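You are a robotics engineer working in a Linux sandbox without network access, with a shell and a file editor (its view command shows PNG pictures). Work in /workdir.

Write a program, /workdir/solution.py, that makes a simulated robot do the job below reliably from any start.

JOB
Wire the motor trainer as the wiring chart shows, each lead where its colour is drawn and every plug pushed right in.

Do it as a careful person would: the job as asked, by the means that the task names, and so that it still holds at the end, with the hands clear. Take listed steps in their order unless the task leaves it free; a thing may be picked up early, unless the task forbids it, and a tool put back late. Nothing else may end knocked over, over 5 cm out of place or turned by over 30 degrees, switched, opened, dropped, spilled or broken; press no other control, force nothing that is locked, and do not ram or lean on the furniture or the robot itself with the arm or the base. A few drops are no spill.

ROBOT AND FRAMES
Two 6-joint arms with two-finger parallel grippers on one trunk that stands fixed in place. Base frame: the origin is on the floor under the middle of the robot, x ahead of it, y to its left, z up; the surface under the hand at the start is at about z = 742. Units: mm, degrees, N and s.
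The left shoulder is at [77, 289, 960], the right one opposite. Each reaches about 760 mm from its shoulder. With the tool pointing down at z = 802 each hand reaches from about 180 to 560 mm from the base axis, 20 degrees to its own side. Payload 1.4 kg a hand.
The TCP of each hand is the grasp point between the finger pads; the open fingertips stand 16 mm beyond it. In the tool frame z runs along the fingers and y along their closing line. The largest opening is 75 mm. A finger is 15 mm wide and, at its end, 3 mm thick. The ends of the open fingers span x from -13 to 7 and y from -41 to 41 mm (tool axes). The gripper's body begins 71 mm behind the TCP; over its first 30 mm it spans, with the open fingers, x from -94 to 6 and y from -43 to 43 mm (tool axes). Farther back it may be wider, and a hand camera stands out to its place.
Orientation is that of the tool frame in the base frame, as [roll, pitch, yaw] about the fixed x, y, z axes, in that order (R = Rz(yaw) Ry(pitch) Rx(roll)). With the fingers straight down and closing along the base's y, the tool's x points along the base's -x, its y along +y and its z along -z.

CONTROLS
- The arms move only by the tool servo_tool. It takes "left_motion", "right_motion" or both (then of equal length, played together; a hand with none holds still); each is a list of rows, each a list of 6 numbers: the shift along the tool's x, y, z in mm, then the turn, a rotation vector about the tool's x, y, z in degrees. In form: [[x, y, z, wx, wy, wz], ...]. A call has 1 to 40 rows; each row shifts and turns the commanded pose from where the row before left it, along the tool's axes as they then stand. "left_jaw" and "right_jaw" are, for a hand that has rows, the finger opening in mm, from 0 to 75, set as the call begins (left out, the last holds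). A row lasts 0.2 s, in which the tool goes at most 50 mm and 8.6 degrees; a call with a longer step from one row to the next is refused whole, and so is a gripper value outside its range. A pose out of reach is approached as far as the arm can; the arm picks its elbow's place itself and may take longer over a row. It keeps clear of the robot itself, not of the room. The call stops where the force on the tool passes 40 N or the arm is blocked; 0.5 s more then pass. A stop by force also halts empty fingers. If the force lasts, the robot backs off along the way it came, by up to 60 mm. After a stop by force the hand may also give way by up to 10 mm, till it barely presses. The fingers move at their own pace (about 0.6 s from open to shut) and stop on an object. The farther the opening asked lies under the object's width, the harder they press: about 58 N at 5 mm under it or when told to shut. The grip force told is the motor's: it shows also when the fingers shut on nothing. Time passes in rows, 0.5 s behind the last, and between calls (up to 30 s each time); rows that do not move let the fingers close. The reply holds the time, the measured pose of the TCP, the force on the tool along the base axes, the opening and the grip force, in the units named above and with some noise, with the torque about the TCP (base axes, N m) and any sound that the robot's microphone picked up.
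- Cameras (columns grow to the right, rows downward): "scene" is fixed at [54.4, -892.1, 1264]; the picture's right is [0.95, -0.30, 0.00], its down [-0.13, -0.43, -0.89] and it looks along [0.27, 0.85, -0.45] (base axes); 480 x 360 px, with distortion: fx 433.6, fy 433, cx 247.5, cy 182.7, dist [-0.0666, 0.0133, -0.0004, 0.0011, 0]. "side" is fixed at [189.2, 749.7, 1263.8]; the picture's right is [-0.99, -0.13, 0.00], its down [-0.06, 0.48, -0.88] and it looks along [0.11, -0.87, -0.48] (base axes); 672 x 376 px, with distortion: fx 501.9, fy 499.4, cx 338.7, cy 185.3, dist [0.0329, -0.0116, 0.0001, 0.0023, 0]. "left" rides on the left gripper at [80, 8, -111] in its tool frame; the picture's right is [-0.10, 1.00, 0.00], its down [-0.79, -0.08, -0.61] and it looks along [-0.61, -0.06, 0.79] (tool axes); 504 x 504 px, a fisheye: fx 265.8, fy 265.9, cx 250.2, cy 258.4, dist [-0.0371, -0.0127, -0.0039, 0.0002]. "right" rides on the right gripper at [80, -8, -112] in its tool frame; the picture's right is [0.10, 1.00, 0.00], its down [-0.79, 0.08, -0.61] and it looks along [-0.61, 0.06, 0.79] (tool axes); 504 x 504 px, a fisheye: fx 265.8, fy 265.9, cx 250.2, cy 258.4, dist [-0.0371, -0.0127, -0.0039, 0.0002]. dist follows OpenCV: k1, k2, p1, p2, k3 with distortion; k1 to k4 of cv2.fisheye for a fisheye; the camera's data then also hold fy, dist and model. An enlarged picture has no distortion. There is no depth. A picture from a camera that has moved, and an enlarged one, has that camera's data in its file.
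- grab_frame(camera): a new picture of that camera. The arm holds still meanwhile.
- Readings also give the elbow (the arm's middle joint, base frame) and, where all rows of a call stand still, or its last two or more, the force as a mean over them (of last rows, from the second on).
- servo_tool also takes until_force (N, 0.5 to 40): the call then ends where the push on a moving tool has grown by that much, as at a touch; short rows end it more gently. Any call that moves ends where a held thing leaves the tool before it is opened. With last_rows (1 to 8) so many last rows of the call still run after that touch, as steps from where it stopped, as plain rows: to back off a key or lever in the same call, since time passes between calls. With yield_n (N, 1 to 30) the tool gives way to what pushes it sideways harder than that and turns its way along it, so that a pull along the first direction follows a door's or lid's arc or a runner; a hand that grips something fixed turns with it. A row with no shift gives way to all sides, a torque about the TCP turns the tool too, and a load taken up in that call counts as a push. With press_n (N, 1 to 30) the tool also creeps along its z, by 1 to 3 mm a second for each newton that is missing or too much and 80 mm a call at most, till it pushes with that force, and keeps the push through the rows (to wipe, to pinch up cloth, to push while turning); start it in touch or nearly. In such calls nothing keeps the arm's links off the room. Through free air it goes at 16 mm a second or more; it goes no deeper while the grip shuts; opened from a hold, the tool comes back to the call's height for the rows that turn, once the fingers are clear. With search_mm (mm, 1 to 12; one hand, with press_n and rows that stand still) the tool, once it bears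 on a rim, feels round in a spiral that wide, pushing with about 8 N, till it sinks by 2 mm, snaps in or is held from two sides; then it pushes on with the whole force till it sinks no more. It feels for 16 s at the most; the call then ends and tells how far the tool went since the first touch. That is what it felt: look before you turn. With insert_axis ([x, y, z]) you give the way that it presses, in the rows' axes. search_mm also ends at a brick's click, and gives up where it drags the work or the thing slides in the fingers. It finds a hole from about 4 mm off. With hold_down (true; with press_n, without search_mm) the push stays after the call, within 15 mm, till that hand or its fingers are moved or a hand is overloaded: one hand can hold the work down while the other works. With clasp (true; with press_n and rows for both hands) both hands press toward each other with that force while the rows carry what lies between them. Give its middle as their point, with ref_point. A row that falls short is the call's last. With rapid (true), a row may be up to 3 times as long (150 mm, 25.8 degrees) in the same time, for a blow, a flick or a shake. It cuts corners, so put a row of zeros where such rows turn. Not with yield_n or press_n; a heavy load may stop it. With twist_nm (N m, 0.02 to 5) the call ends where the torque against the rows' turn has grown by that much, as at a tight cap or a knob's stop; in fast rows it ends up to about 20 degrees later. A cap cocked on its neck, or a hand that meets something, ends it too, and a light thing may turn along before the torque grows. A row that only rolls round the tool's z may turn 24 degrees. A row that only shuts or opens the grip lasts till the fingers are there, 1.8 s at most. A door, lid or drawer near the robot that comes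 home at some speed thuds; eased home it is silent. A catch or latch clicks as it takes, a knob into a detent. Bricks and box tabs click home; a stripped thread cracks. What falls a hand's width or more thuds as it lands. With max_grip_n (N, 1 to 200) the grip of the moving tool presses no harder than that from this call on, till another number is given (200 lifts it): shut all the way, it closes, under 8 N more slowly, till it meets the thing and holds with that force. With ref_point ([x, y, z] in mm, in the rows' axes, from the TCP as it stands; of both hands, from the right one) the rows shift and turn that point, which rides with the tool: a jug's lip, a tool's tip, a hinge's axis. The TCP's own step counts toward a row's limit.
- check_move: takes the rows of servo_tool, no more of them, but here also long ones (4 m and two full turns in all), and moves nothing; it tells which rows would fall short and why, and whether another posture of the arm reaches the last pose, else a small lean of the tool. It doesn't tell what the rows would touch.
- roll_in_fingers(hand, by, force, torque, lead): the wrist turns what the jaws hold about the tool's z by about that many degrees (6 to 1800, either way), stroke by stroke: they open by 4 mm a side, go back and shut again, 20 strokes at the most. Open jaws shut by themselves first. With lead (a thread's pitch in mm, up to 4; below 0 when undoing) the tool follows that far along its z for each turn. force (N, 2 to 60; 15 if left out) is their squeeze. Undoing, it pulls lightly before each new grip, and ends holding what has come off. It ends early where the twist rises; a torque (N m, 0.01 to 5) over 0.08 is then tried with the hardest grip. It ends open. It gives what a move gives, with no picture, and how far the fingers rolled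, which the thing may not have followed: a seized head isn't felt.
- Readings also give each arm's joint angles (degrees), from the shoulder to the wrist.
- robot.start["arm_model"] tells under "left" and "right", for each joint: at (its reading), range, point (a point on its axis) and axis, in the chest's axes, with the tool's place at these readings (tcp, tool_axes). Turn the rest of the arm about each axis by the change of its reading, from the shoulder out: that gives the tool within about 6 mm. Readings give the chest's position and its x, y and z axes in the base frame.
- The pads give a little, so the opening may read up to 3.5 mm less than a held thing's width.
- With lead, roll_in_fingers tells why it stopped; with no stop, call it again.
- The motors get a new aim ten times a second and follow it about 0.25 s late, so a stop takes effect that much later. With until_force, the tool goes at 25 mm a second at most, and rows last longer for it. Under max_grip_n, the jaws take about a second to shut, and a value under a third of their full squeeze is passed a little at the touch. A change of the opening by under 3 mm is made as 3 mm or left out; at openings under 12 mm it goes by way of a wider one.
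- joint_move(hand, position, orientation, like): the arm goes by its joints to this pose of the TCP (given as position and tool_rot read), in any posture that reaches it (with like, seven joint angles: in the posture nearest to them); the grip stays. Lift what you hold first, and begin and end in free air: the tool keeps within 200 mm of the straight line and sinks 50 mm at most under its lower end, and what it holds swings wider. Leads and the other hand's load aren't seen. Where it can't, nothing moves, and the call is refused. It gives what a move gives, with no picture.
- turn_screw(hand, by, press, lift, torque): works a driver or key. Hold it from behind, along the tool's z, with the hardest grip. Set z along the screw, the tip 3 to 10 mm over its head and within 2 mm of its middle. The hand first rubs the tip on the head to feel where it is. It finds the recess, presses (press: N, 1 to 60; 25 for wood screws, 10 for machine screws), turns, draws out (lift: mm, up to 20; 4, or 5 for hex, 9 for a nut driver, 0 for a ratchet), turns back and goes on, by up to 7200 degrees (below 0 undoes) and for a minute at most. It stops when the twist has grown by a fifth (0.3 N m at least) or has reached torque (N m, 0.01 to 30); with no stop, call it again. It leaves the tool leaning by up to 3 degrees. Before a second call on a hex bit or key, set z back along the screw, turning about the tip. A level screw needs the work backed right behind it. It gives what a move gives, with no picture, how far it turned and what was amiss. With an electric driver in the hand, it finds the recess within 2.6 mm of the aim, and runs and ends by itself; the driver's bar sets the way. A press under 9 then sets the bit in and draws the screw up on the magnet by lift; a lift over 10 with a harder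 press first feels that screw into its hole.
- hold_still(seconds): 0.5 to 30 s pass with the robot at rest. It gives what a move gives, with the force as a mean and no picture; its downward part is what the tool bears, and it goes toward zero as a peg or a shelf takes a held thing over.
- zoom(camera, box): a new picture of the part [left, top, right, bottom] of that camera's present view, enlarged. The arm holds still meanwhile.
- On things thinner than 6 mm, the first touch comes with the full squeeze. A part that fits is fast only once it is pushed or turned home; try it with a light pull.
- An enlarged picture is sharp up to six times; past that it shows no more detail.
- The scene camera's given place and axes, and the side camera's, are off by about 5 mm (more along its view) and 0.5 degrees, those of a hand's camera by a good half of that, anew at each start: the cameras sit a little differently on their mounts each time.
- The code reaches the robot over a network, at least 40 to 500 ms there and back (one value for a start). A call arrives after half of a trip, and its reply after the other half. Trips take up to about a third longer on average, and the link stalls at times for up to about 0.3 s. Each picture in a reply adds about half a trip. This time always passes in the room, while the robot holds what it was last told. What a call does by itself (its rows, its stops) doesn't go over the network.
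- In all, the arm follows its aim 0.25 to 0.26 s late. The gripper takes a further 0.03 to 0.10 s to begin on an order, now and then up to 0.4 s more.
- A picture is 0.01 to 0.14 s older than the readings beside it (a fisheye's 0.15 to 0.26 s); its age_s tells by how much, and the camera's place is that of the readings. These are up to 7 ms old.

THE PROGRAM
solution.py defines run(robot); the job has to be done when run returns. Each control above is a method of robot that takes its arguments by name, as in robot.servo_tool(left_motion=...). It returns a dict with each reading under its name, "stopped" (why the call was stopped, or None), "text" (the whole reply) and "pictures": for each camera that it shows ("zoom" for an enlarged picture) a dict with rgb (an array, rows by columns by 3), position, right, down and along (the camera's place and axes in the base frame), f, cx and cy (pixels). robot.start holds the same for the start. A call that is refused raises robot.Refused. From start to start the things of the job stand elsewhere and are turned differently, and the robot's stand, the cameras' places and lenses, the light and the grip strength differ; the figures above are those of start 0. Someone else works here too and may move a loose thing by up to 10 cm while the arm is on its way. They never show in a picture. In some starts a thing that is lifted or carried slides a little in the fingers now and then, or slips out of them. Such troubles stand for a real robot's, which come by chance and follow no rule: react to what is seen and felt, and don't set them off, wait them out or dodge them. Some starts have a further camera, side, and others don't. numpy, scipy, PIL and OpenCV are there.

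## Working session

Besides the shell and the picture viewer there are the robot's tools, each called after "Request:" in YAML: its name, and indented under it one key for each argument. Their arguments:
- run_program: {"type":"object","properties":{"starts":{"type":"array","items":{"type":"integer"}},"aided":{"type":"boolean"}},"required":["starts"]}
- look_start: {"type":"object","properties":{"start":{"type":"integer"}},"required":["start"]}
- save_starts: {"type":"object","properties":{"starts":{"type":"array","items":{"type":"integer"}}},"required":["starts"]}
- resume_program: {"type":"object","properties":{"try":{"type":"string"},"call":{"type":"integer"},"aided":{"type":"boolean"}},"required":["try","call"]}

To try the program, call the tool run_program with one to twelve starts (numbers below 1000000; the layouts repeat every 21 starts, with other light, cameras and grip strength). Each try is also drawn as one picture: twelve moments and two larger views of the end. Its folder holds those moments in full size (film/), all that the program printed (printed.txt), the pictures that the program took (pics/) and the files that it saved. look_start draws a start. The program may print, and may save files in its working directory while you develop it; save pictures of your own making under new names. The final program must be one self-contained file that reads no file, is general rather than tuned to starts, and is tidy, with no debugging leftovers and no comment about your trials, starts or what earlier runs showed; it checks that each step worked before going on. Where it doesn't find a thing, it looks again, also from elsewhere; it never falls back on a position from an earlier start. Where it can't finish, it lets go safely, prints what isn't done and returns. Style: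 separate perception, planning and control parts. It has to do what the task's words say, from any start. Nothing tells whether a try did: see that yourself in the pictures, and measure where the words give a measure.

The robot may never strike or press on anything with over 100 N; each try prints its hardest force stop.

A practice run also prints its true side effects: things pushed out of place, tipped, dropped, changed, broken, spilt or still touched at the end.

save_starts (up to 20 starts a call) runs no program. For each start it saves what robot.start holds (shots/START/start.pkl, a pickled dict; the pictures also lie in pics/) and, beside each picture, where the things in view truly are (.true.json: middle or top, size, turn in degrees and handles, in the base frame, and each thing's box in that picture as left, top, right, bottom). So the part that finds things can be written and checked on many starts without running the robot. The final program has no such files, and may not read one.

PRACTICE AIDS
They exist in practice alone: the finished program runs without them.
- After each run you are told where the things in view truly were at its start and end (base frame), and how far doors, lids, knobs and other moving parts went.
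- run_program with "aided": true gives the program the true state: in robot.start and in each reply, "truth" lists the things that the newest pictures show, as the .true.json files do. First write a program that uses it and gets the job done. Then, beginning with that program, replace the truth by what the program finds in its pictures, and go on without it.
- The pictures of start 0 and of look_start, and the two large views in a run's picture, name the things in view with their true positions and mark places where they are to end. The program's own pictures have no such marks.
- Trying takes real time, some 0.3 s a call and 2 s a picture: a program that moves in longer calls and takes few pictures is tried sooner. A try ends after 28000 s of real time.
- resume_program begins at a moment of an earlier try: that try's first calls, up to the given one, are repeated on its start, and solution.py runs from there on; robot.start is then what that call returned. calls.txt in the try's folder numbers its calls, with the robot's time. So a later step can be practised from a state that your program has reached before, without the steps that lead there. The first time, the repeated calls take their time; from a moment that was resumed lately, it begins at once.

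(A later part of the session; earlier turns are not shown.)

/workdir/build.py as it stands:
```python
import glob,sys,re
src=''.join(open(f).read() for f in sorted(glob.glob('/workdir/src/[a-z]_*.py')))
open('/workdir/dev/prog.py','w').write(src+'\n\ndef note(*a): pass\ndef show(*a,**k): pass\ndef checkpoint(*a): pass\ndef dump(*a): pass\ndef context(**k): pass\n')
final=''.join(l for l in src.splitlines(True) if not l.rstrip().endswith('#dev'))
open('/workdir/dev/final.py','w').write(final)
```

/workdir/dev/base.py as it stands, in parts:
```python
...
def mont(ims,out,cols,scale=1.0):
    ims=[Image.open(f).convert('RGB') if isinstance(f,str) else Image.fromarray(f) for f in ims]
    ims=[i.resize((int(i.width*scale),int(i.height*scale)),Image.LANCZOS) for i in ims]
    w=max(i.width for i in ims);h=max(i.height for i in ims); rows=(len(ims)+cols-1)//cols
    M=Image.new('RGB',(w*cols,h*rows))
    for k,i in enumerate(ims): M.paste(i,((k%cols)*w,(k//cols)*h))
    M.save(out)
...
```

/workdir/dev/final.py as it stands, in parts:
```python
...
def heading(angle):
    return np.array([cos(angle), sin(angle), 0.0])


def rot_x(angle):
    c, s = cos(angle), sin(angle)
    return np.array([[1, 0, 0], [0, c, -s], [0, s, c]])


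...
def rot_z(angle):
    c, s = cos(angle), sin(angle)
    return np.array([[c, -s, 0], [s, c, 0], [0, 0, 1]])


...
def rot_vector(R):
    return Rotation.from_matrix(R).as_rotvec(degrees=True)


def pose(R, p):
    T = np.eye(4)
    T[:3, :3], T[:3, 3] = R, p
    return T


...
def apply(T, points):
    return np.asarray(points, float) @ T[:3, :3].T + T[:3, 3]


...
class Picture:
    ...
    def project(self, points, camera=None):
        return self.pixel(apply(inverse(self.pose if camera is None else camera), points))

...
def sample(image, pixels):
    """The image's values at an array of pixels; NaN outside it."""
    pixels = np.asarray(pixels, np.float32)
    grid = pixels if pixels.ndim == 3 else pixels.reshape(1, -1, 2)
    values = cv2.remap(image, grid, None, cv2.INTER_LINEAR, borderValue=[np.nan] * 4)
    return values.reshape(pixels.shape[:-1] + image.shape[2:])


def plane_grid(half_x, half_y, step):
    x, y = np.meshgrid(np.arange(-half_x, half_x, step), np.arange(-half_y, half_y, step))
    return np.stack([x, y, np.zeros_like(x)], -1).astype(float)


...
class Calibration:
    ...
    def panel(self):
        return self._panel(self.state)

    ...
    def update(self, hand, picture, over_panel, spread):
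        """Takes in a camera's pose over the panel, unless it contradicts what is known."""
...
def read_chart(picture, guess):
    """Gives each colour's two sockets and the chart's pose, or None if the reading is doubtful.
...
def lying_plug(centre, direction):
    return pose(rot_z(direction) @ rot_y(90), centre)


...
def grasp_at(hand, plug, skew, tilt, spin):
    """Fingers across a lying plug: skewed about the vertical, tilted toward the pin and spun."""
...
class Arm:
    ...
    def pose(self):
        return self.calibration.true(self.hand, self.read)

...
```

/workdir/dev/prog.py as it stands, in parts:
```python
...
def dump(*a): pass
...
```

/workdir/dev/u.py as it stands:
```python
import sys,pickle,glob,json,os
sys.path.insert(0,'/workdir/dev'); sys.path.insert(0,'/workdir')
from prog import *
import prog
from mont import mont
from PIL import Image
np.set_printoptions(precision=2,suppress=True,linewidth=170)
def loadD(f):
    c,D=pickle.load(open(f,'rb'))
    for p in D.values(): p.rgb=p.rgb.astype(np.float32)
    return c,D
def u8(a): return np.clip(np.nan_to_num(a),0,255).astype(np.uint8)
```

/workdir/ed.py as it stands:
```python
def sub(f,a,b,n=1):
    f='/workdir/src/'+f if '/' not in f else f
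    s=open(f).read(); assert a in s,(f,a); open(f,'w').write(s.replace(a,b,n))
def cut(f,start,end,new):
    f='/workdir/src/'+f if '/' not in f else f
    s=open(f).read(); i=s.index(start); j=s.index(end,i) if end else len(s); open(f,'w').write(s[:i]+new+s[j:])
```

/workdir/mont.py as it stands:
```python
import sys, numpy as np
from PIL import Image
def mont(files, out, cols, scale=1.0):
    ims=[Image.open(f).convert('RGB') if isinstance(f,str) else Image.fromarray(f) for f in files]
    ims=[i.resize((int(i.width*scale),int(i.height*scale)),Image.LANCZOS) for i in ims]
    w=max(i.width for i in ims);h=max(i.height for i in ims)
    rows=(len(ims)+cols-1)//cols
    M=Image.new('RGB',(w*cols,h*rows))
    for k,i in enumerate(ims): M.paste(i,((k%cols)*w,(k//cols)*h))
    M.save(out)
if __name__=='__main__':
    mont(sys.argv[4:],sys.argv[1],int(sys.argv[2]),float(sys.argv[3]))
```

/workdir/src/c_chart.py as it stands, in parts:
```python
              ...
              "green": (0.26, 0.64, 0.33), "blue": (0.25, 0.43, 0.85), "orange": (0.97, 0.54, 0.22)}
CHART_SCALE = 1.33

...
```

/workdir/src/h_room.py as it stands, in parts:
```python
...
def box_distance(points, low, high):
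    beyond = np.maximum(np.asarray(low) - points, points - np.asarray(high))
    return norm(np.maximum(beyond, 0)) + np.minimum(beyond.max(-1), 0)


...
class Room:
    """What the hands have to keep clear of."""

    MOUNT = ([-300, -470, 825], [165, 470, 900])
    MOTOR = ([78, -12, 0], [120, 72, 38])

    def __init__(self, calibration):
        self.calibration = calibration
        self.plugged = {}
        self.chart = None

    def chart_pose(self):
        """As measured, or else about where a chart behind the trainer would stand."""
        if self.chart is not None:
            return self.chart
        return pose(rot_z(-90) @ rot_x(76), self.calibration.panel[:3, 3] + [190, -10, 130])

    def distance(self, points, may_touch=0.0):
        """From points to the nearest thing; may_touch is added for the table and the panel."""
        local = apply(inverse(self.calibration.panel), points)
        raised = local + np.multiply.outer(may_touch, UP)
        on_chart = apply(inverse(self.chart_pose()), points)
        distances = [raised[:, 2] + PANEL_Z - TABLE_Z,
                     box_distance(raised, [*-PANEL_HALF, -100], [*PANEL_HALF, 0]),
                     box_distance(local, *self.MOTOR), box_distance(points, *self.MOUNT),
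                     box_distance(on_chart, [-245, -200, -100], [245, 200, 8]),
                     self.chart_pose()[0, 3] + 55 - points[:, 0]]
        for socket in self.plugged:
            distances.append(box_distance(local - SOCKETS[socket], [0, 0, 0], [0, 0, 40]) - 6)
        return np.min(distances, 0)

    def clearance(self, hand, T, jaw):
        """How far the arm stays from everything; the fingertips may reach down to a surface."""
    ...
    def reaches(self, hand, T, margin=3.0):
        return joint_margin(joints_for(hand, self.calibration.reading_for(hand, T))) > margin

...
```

View /workdir/v/a.png

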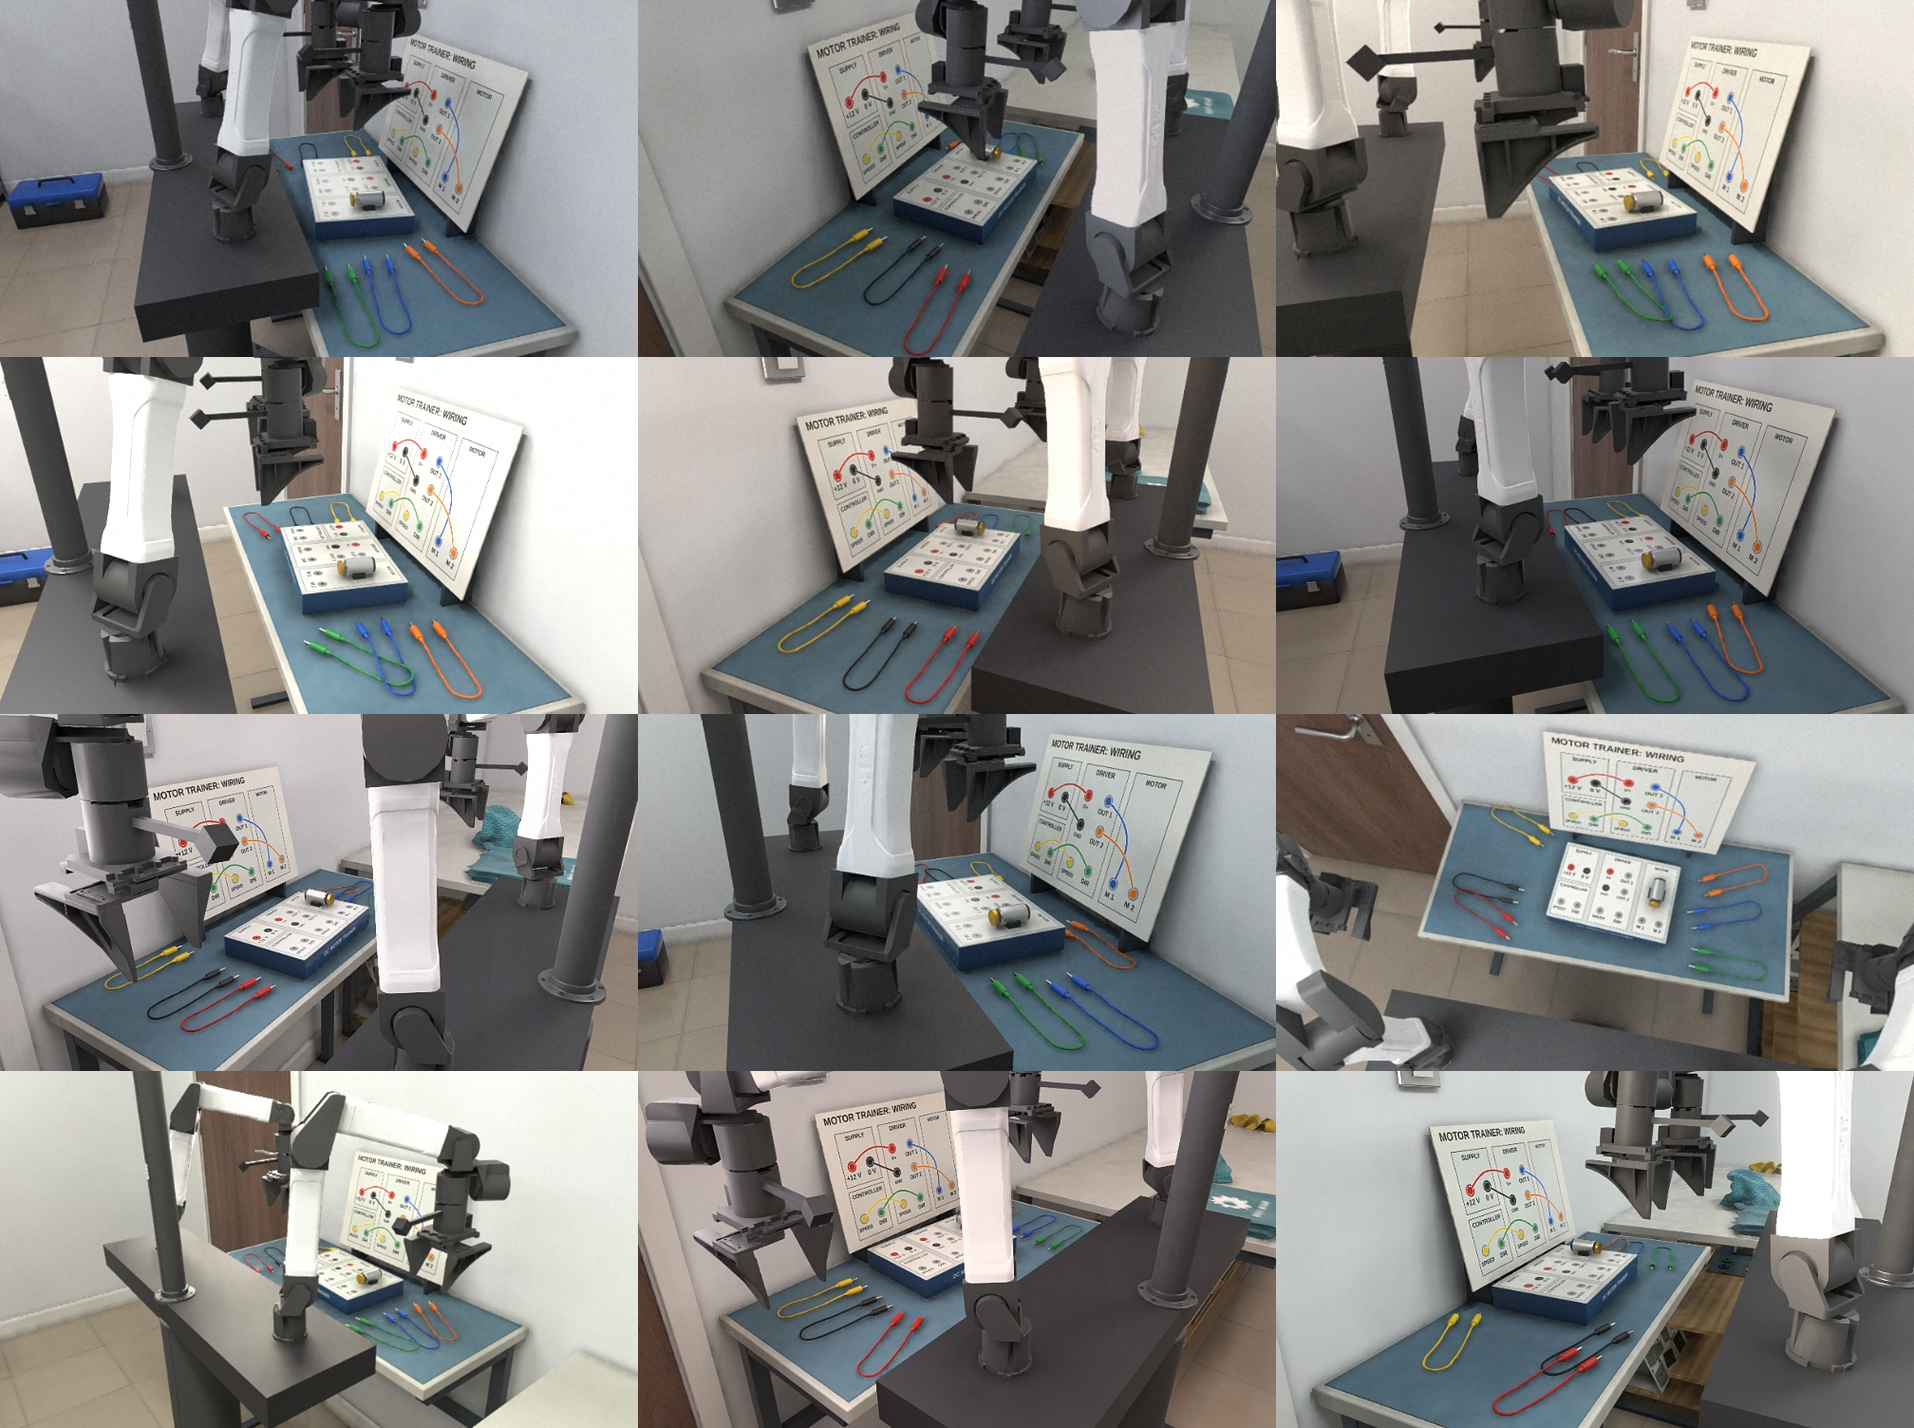

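```bash
cd /workdir/dev; cat > t17.py <<'E'
from u import *
import harness
L=pickle.load(open('layouts.pkl','rb'))
class Fixed(Picture):
    def __init__(s,d):
        super().__init__(d); s.dist=np.array(d['dist'])
    def pixel(s,P):
        x=P[...,0]/np.maximum(P[...,2],1e-3); y=P[...,1]/np.maximum(P[...,2],1e-3); r=np.minimum(x*x+y*y,1.5); k1,k2,p1,p2,k3=s.dist
        g=1+k1*r+k2*r*r+k3*r**3
        return np.stack([x*g+2*p1*x*y+p2*(r+2*x*x),y*g+p1*(r+2*y*y)+2*p2*x*y],-1)*s.focal+s.centre
def load(s,c): return Fixed(pickle.load(open('/workdir/shots/%d/start.pkl'%s,'rb'))['pictures'][c])
if __name__=='__main__':
  ims=[]
  L[16]['box']=[430,-30,0]; L[18]['box']=[514,10,0]
  for s in (5,6,10,11,18,16):
    p=load(s,'side'); b=L[s]['box']
    g=pose(rot_z(-90)@rot_x(76),[b[0]+170,b[1]-10,920])
    r=read_chart(p,g); print(s,np.round(b),r and (r[1][:3,3],rot_vector(g[:3,:3].T@r[1][:3,:3])))
    if r:
        im=u8(sample(p.rgb,p.project(apply(r[1],plane_grid(300,260,1.0)))))[::-1].copy()
        for v in range(-300,301,50): cv2.line(im,(v+300,0),(v+300,520),(0,255,255) if v==0 else (0,160,0),1)
        for v in range(-250,251,50): cv2.line(im,(0,259-v),(600,259-v),(0,255,255) if v==0 else (0,160,0),1)
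        ims.append(im)
  mont(ims,'/workdir/v/a.png',3)
E
python3 t17.py
```

```text
5 [511. -30.   7.] (array([717.5, -29. , 915.8]), array([1.6, 0.1, 0.2]))
6 [431.   8.  -6.] (array([612.1,  18.5, 921.8]), array([ 1.7, -0.2,  0.2]))
10 [332.  26.   0.] (array([573.6,   9.7, 915.6]), array([ 1.5, -0.2,  0.2]))
11 [484.  10.  -4.] (array([681.3, -12.5, 885.9]), array([ 1.3, -0.1, -0. ]))
18 [514  10   0] (array([670.3, -36.4, 917.8]), array([ 1.8,  0.2, -0.4]))
16 [430 -30   0] (array([627.1, -89.6, 915.1]), array([ 1.4,  0.6, -0.2]))
```

View /workdir/v/a.png

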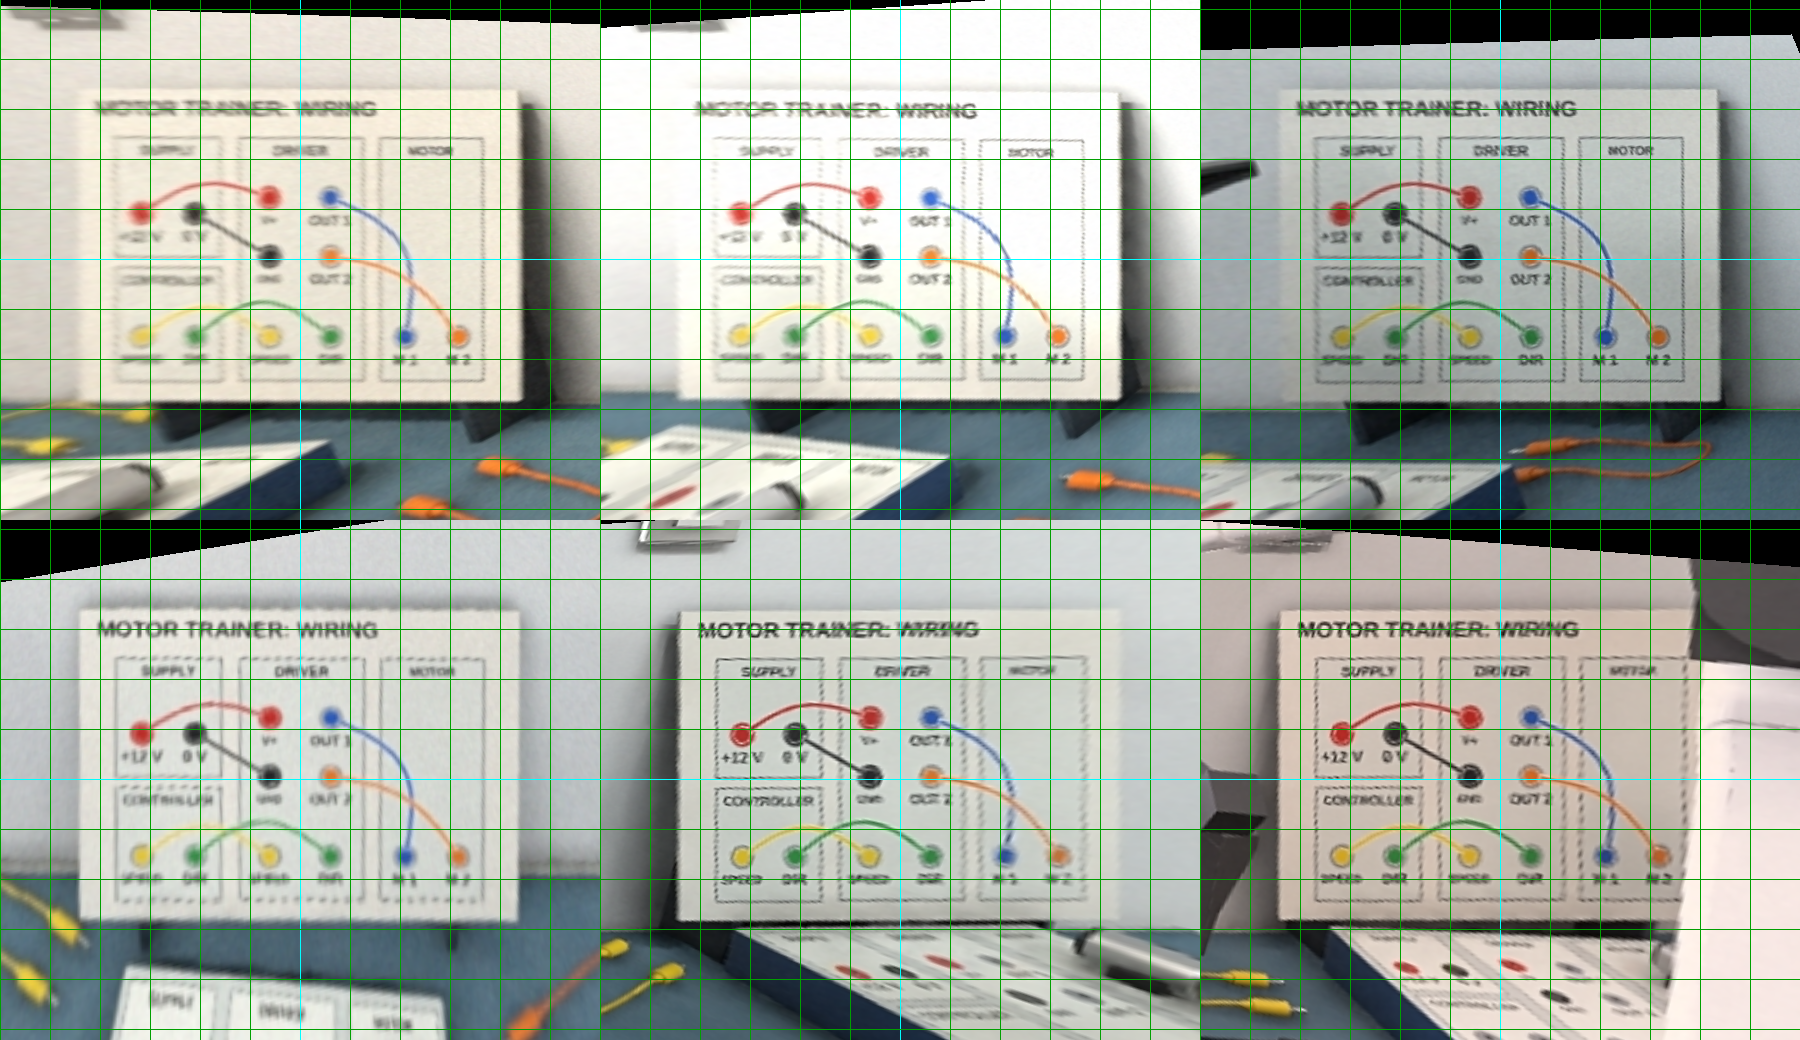

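```bash
cd /workdir/dev; cat > t18.py <<'E'
from t17 import *
L[16]['box']=[430,-30,0]; L[18]['box']=[514,10,0]
ims=[]; C={}
for s in range(20):
    b=L[s]['box']; R=[]
    for c in ('side','scene'):
        p=load(s,c); g=pose(rot_z(-90)@rot_x(78),[b[0]+190,b[1]-10,918])
        r=read_chart(p,g)
        if r: r=read_chart(p,pose(g[:3,:3],r[1][:3,3]))
        if r: R.append((p,r[1]))
    out=[(T[:3,3].round(),rot_vector(g[:3,:3].T@T[:3,:3]).round(1),p.pose[2,3].round()) for p,T in R]
    tri=''
    if len(R)==2:
        (p,A),(q,B)=R; a=A[:3,3]-p.pose[:3,3]; d=B[:3,3]-q.pose[:3,3]
        k=np.linalg.lstsq(np.c_[a,-d],q.pose[:3,3]-p.pose[:3,3],rcond=None)[0]; tri=(k*1.33,p.pose[:3,3]+k[0]*a)
    if R: C[s]=np.mean([T[:3,3] for _,T in R],0)
    print(s,np.round(b),out,tri)
pickle.dump(C,open('charts.pkl','wb'))
for s in (5,6,10,11,18,3):
    p=load(s,'side'); c=C[s]
    for z in (742,0):
        G=plane_grid(250,800,2.0)+[c[0],c[1],z]
        im=u8(sample(p.rgb,p.project(G)))[::-1].copy()
        for v in range(-200,201,50): cv2.line(im,(v//2+125,0),(v//2+125,800),(0,255,255) if v==0 else (0,160,0),1)
        ims.append(im)
mont(ims,'/workdir/v/a.png',6)
E
python3 t18.py | sed 's/array//g; s/  */ /g'
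```

```text
0 [393. -83. 8.] [] 
1 [339. -76. -8.] [] 
2 [460. 19. -3.] [(([619., 12., 912.]), ([ 0. , -0.4, 0.7]), 1237.0)] 
3 [397. -38. -3.] [(([627., -47., 919.]), ([-0.1, -0.7, 0.3]), 1338.0)] 
4 [435. -79. 3.] [] 
5 [511. -30. 7.] [(([715., -35., 918.]), ([-0.5, -0.2, 0.3]), 1131.0), (([715., -89., 903.]), ([-0.1, 0.4, -0.4]), 1498.0)] (([1.3, 1.3]), ([702.1, -58.8, 923.7]))
6 [431. 8. -6.] [(([615., 22., 921.]), ([-0. , -0. , -0.2]), 1246.0), (([622., -24., 884.]), ([ 0.4, -0.2, 0.2]), 1810.0)] (([1.3, 1.3]), ([594.4, -11.9, 934.1]))
7 [363. 18. 1.] [(([566., -40., 915.]), ([-0.6, 0.5, -0.3]), 1186.0), (([582., -2., 880.]), ([-0.3, -0.2, 0.3]), 1795.0)] (([1.3, 1.3]), ([549.5, -15.1, 922.7]))
8 [336. -79. 3.] [(([519., -83., 912.]), ([-0.5, -0.4, -0. ]), 1196.0)] 
9 [506. -87. 4.] [] 
10 [332. 26. 0.] [(([569., 4., 917.]), ([-0.5, -0.6, 0.6]), 1165.0)] 
11 [484. 10. -4.] [(([682., -12., 884.]), ([-0.5, -0.2, -0.2]), 1835.0)] 
12 [321. -34. -9.] [] 
13 [431. -12. 1.] [] 
14 [377. 69. 5.] [(([569., 65., 929.]), ([ 0.1, -0.3, 0.2]), 1140.0)] 
15 [387. -40. -9.] [(([568., -37., 910.]), ([-0.4, -0.1, 0.7]), 1352.0)] 
16 [430 -30 0] [(([623., -86., 917.]), ([-0.1, 0.7, -0.2]), 1275.0), (([611., -32., 909.]), ([-0.2, -0.3, 0.4]), 1275.0)] (([1.3, 1.3]), ([591.4, -55.2, 930.7]))
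17 [458. 10. 8.] [(([615., -6., 886.]), ([-0.5, 0.1, -0.2]), 1822.0)] 
18 [514 10 0] [(([670., -36., 918.]), ([ 0. , 0.3, -0.4]), 1125.0), (([676., 11., 907.]), ([-0. , -0.4, 0.6]), 1336.0)] (([1.3, 1.3]), ([655.8, -15.2, 923. ]))
19 [347. -89. -10.] [] 
```

View /workdir/v/a.png

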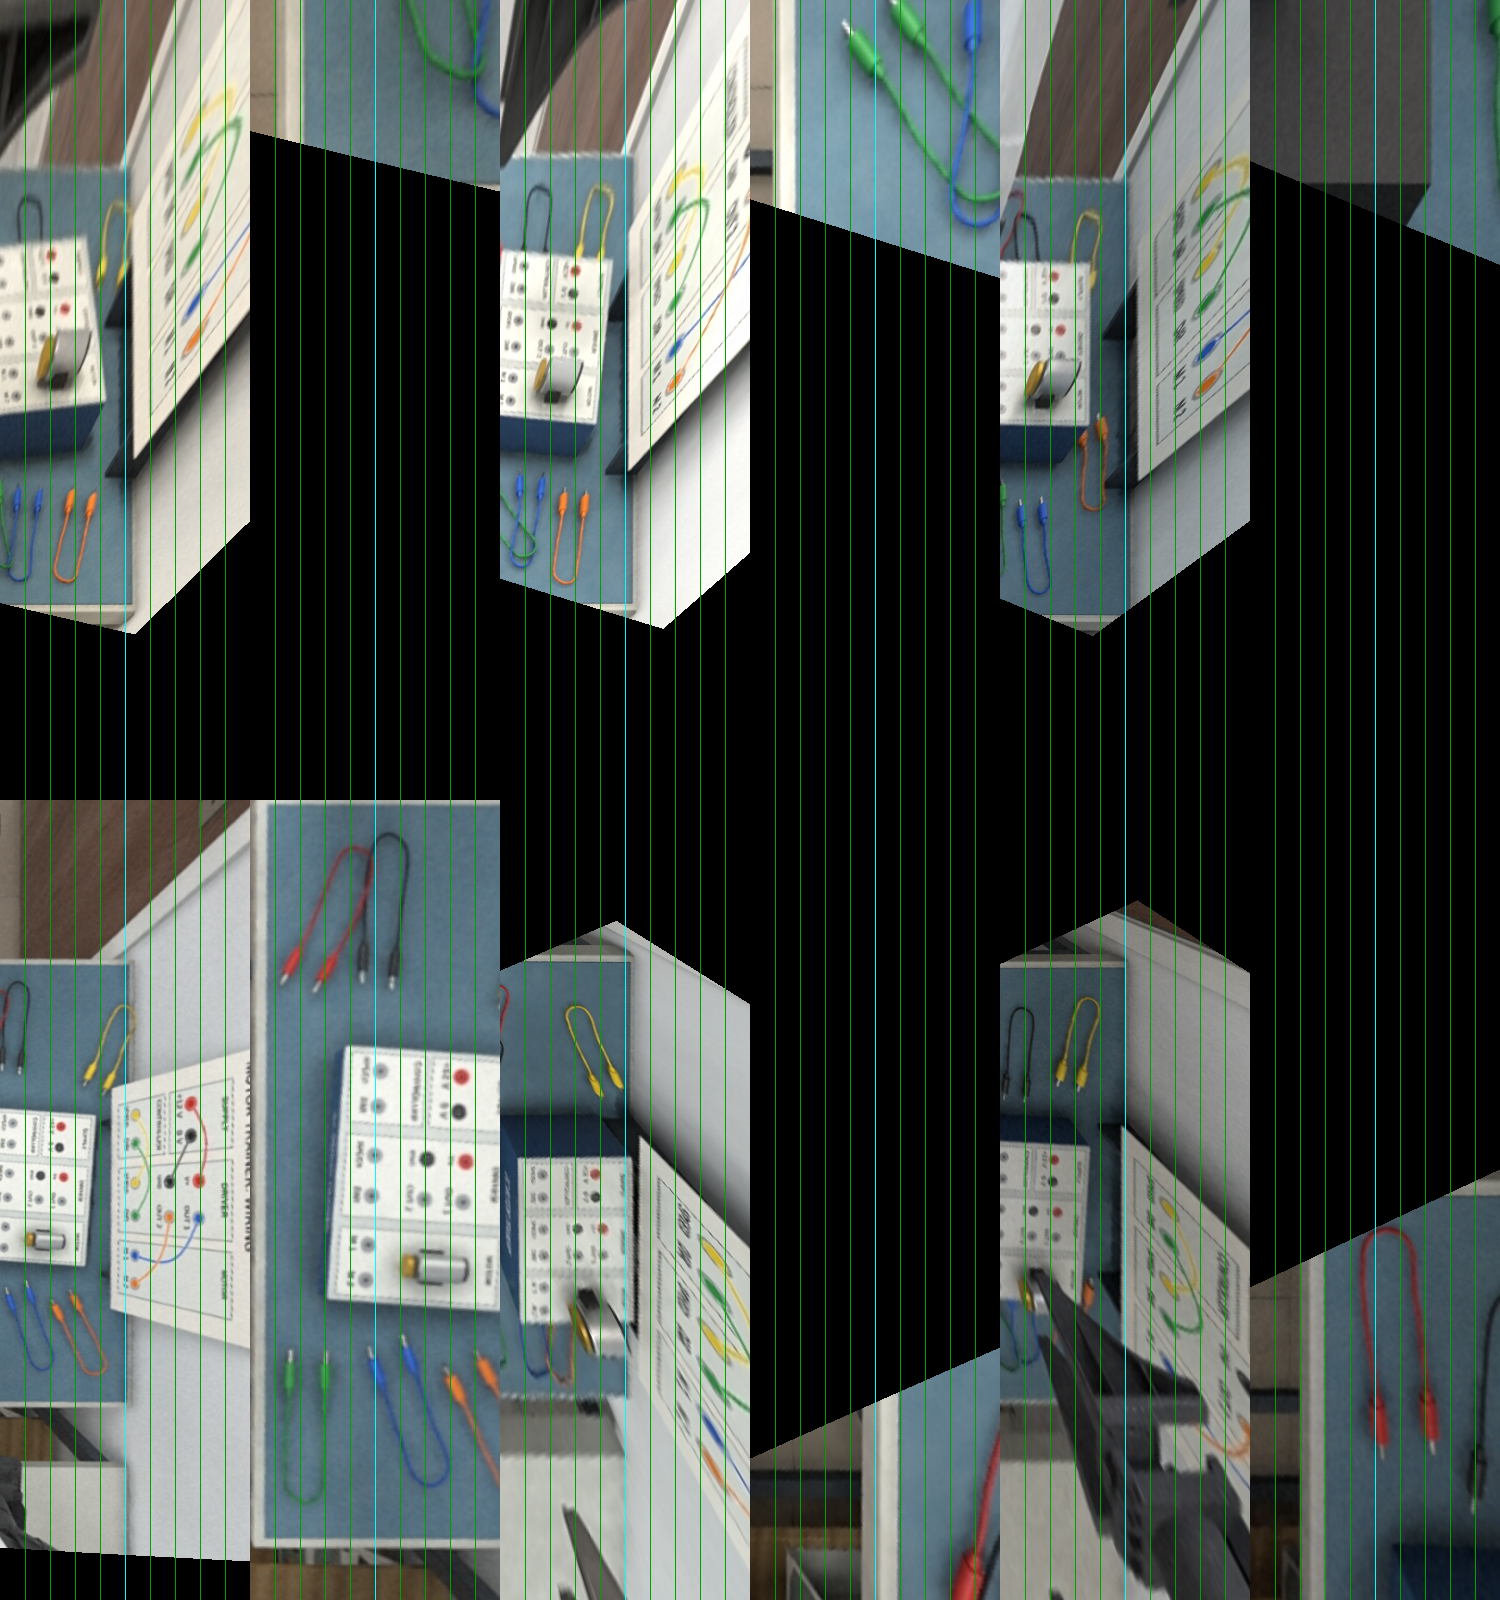

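```bash
cd /workdir; python3 - <<'E'
from ed import *
sub('c_chart.py','CHART_SCALE = 1.33','CHART_SCALE = 1.27')
E
python3 build.py; cd dev; sed -i 's/k\*1.33/str(list((k*1.27).round(3)))/' t18.py; sed -i '/^for s in (5,6,10,11,18,3)/,$d' t18.py; cat >> t18.py <<'E'
for s,cam in ((3,'side'),(6,'side'),(7,'side'),(11,'side'),(6,'scene'),(7,'scene'),(17,'side'),(15,'side'),(16,'scene'),(2,'side')):
    p=load(s,cam); c=C[s]
    G=plane_grid(300,2000,4.0)+[c[0],0,0]
    im=u8(sample(p.rgb,p.project(G)))[::-1].copy()
    for v in range(-200,201,100): cv2.line(im,(v//4+75,0),(v//4+75,1000),(0,255,255) if v==0 else (0,160,0),1)
    ims.append(im)
mont(ims,'/workdir/v/a.png',10)
E
python3 t18.py | sed 's/array//g; s/np.float64//g; s/  */ /g' | grep -v '\[\] $'
```

```text
2 [460. 19. -3.] [(([595., -18., 925.]), ([ 0. , -0.4, 0.6]), 1237.0)] 
3 [397. -38. -3.] [(([598., -76., 938.]), ([-0.1, -0.7, 0.3]), 1338.0)] 
5 [511. -30. 7.] [(([696., -70., 926.]), ([-0.3, -0. , -0.1]), 1131.0), (([698., -47., 933.]), ([ 0.2, 0.3, -0.3]), 1498.0)] ('[1.286, 1.29]', ([701.6, -59.2, 922.9]))
6 [431. 8. -6.] [(([594., -13., 934.]), ([-0.3, 0. , -0.1]), 1246.0), (([613., -21., 933.]), ([ 0.4, -0.2, 0.3]), 1810.0)] ('[1.271, 1.263]', ([594.2, -11.9, 933.5]))
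7 [363. 18. 1.] [(([544., -7., 925.]), ([-0.4, 0.2, -0.1]), 1186.0), (([556., -13., 922.]), ([-0.1, 0.1, 0. ]), 1795.0)] ('[1.283, 1.265]', ([549.6, -15.3, 922.6]))
8 [336. -79. 3.] [(([ 498., -117., 924.]), ([-0.3, -0.2, -0.1]), 1196.0)] 
10 [332. 26. 0.] [(([543., -29., 928.]), ([-0.4, -0.8, 0.5]), 1165.0)] 
11 [484. 10. -4.] [(([655., -12., 929.]), ([-0.4, -0.1, -0.3]), 1835.0)] 
14 [377. 69. 5.] [(([544., 30., 938.]), ([ 0.2, -0.2, 0. ]), 1140.0)] 
15 [387. -40. -9.] [(([546., -68., 929.]), ([-0.1, 0.1, 0.5]), 1352.0)] 
16 [430 -30 0] [(([590., -54., 931.]), ([-0.1, 0.4, -0.2]), 1275.0), (([586., -56., 922.]), ([-0.4, 0.2, 0.2]), 1275.0)] ('[1.273, 1.271]', ([591.6, -55.3, 930.4]))
17 [458. 10. 8.] [(([595., -9., 923.]), ([-0.9, 0.1, -0.3]), 1822.0)] 
18 [514 10 0] [(([643., 3., 928.]), ([ 0.1, 0.3, -0.2]), 1125.0), (([653., -19., 925.]), ([ 0.3, -0.5, 0.4]), 1336.0)] ('[1.299, 1.277]', ([655.7, -15.2, 923.1]))
```

View /workdir/v/a.png

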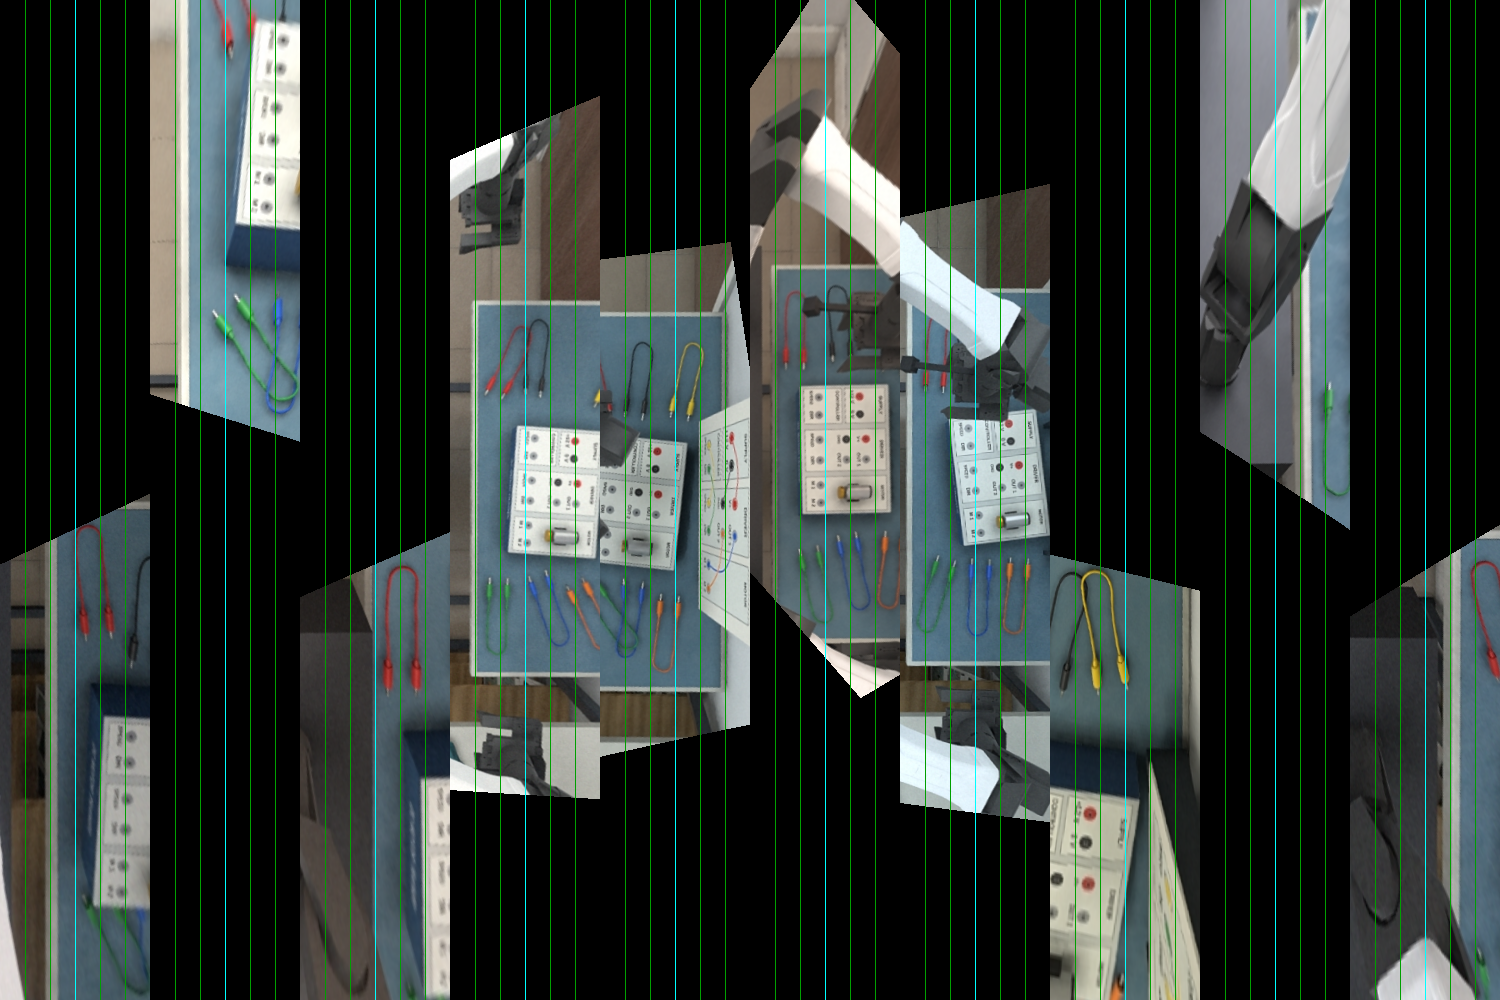

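```bash
cd /workdir; python3 - <<'E'
from ed import *
sub('h_room.py','''        return pose(rot_z(-90) @ rot_x(76), self.calibration.panel[:3, 3] + [190, -10, 130])''','''        return pose(CHART_TURN, self.calibration.panel[:3, 3] + [165, -20, 135])''')
sub('h_room.py','''box_distance(on_chart, [-245, -200, -100], [245, 200, 8]),
                     self.chart_pose()[0, 3] + 55 - points[:, 0]]''','''box_distance(on_chart, *self.CHART),
                     self.chart_pose()[0, 3] + self.WALL_BEHIND_CHART - points[:, 0]]''')
sub('h_room.py','''    MOTOR = ([78, -12, 0], [120, 72, 38])
''','''    MOTOR = ([78, -12, 0], [120, 72, 38])
    CHART = ([-214, -190, -100], [214, 165, 4])
    WALL_BEHIND_CHART = 42.0
''')
sub('c_chart.py','CHART_SCALE = 1.27\n','CHART_SCALE = 1.27\nCHART_TURN = rot_z(-90) @ rot_x(78)\n')
E
python3 build.py; cd dev; cat > t19.py <<'E'
from u import *
import harness
L=pickle.load(open('layouts.pkl','rb')); C=pickle.load(open('charts.pkl','rb'))
L[16]['box']=[430,-30,0]; L[18]['box']=[514,10,0]
C.update({0:[548,-115,927],1:[498,-115,927],4:[595,-115,927],9:[700,-112,927],12:[498,-62,927],13:[595,-62,927],19:[498,-115,927],3:[598,-65,927],5:[701,-59,927]})
def job():
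    u=pickle.Unpickler(open('/workdir/runs/018_start0/ck/0025.pkl','rb')); u.persistent_load=lambda i:None; return u.load()
j=job()
def setup(s): j.calibration.state[-3:]=L[s]['box']; j.room.chart=pose(CHART_TURN,C[s]); j.room.plugged={}
if __name__=='__main__':
  for s,d in L.items():
    setup(s); out=[]
    for n,c,a in d['plugs']:
        P=lying_plug(np.array(c)-4*heading(a),a); h='left' if c[1]>d['box'][1] else 'right'
        ways=sorted(itertools.product(range(-56,57,8),(42,36,30),range(-20,21,5)),key=lambda w:grasp_at(h,P,*w).cost); best=None
        for w in ways:
            g=grasp_at(h,P,*w)
            if all(j.room.reaches(h,T) and j.room.clearance(h,T,g.jaw)>4 for T in (g.pose,g.hover)): best=w;break
        if best!=(0,42,0): out.append('%s%d:%s'%(n[:3],c[0],best))
    print(s,np.round(C[s][:2]),' '.join(out))
E
python3 t19.py
```

```text
0 [ 548 -115] gre234:(-8, 30, 0) gre275:(-8, 36, 0) yel467:(8, 42, 10) yel503:(16, 36, 15)
1 [ 498 -115] gre210:(0, 30, 10) gre252:(-8, 36, 0) red195:(-16, 42, -15) yel430:(0, 42, 5) yel471:(16, 42, 10)
2 [595. -18.] 
3 [598 -65] blu400:(-16, 30, 10) gre316:(-8, 30, 0) gre359:(-8, 30, 0) yel539:(8, 42, 10)
4 [ 595 -115] gre321:(-16, 36, 5) gre355:(-16, 36, 0) yel549:(8, 42, 5)
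5 [701 -59] yel665:(16, 42, 15) yel706:None
6 [603. -17.] gre317:(-8, 30, 5) gre350:(-8, 36, 5) yel558:(8, 36, 10)
7 [550. -10.] yel509:(8, 42, 10)
8 [ 498. -117.] blu319:(-8, 42, 0) blu361:(0, 42, 5) gre226:(-8, 36, 0) gre268:(-8, 42, 0) yel460:(8, 42, 5)
9 [ 700 -112] blu561:(0, 42, -5) gre397:(-16, 36, 5) gre435:(-16, 30, 0) yel653:(16, 42, 10) yel695:None
10 [543. -29.] red270:(8, 30, 0) red303:(8, 30, 0) yel494:(8, 42, 10)
11 [655. -12.] blu445:(-8, 42, 0) blu485:(0, 42, 5) red342:(16, 36, 0) red383:(8, 30, -5) yel601:(16, 36, 10) yel638:None
12 [498 -62] bla295:(8, 36, 0) bla330:(8, 36, -5) blu308:(-8, 42, 5) blu343:(-8, 42, 0) gre206:(16, 42, 10) red176:None yel398:(8, 42, 0) yel436:(16, 42, 10)
13 [595 -62] yel592:(8, 42, 5)
14 [544.  30.] red278:(8, 36, 0) red320:(8, 42, 0) yel442:(8, 42, 0) yel484:(8, 42, 5)
15 [546. -68.] bla361:(8, 42, -5)
16 [588. -55.] yel543:(8, 42, 10)
17 [595.  -9.] 
18 [648.  -8.] red356:(8, 36, 0) yel645:(8, 42, 5)
19 [ 498 -115] gre224:(-8, 30, 0) gre266:(-8, 36, 0) red187:(-8, 42, -20) yel441:(0, 42, 5)
```

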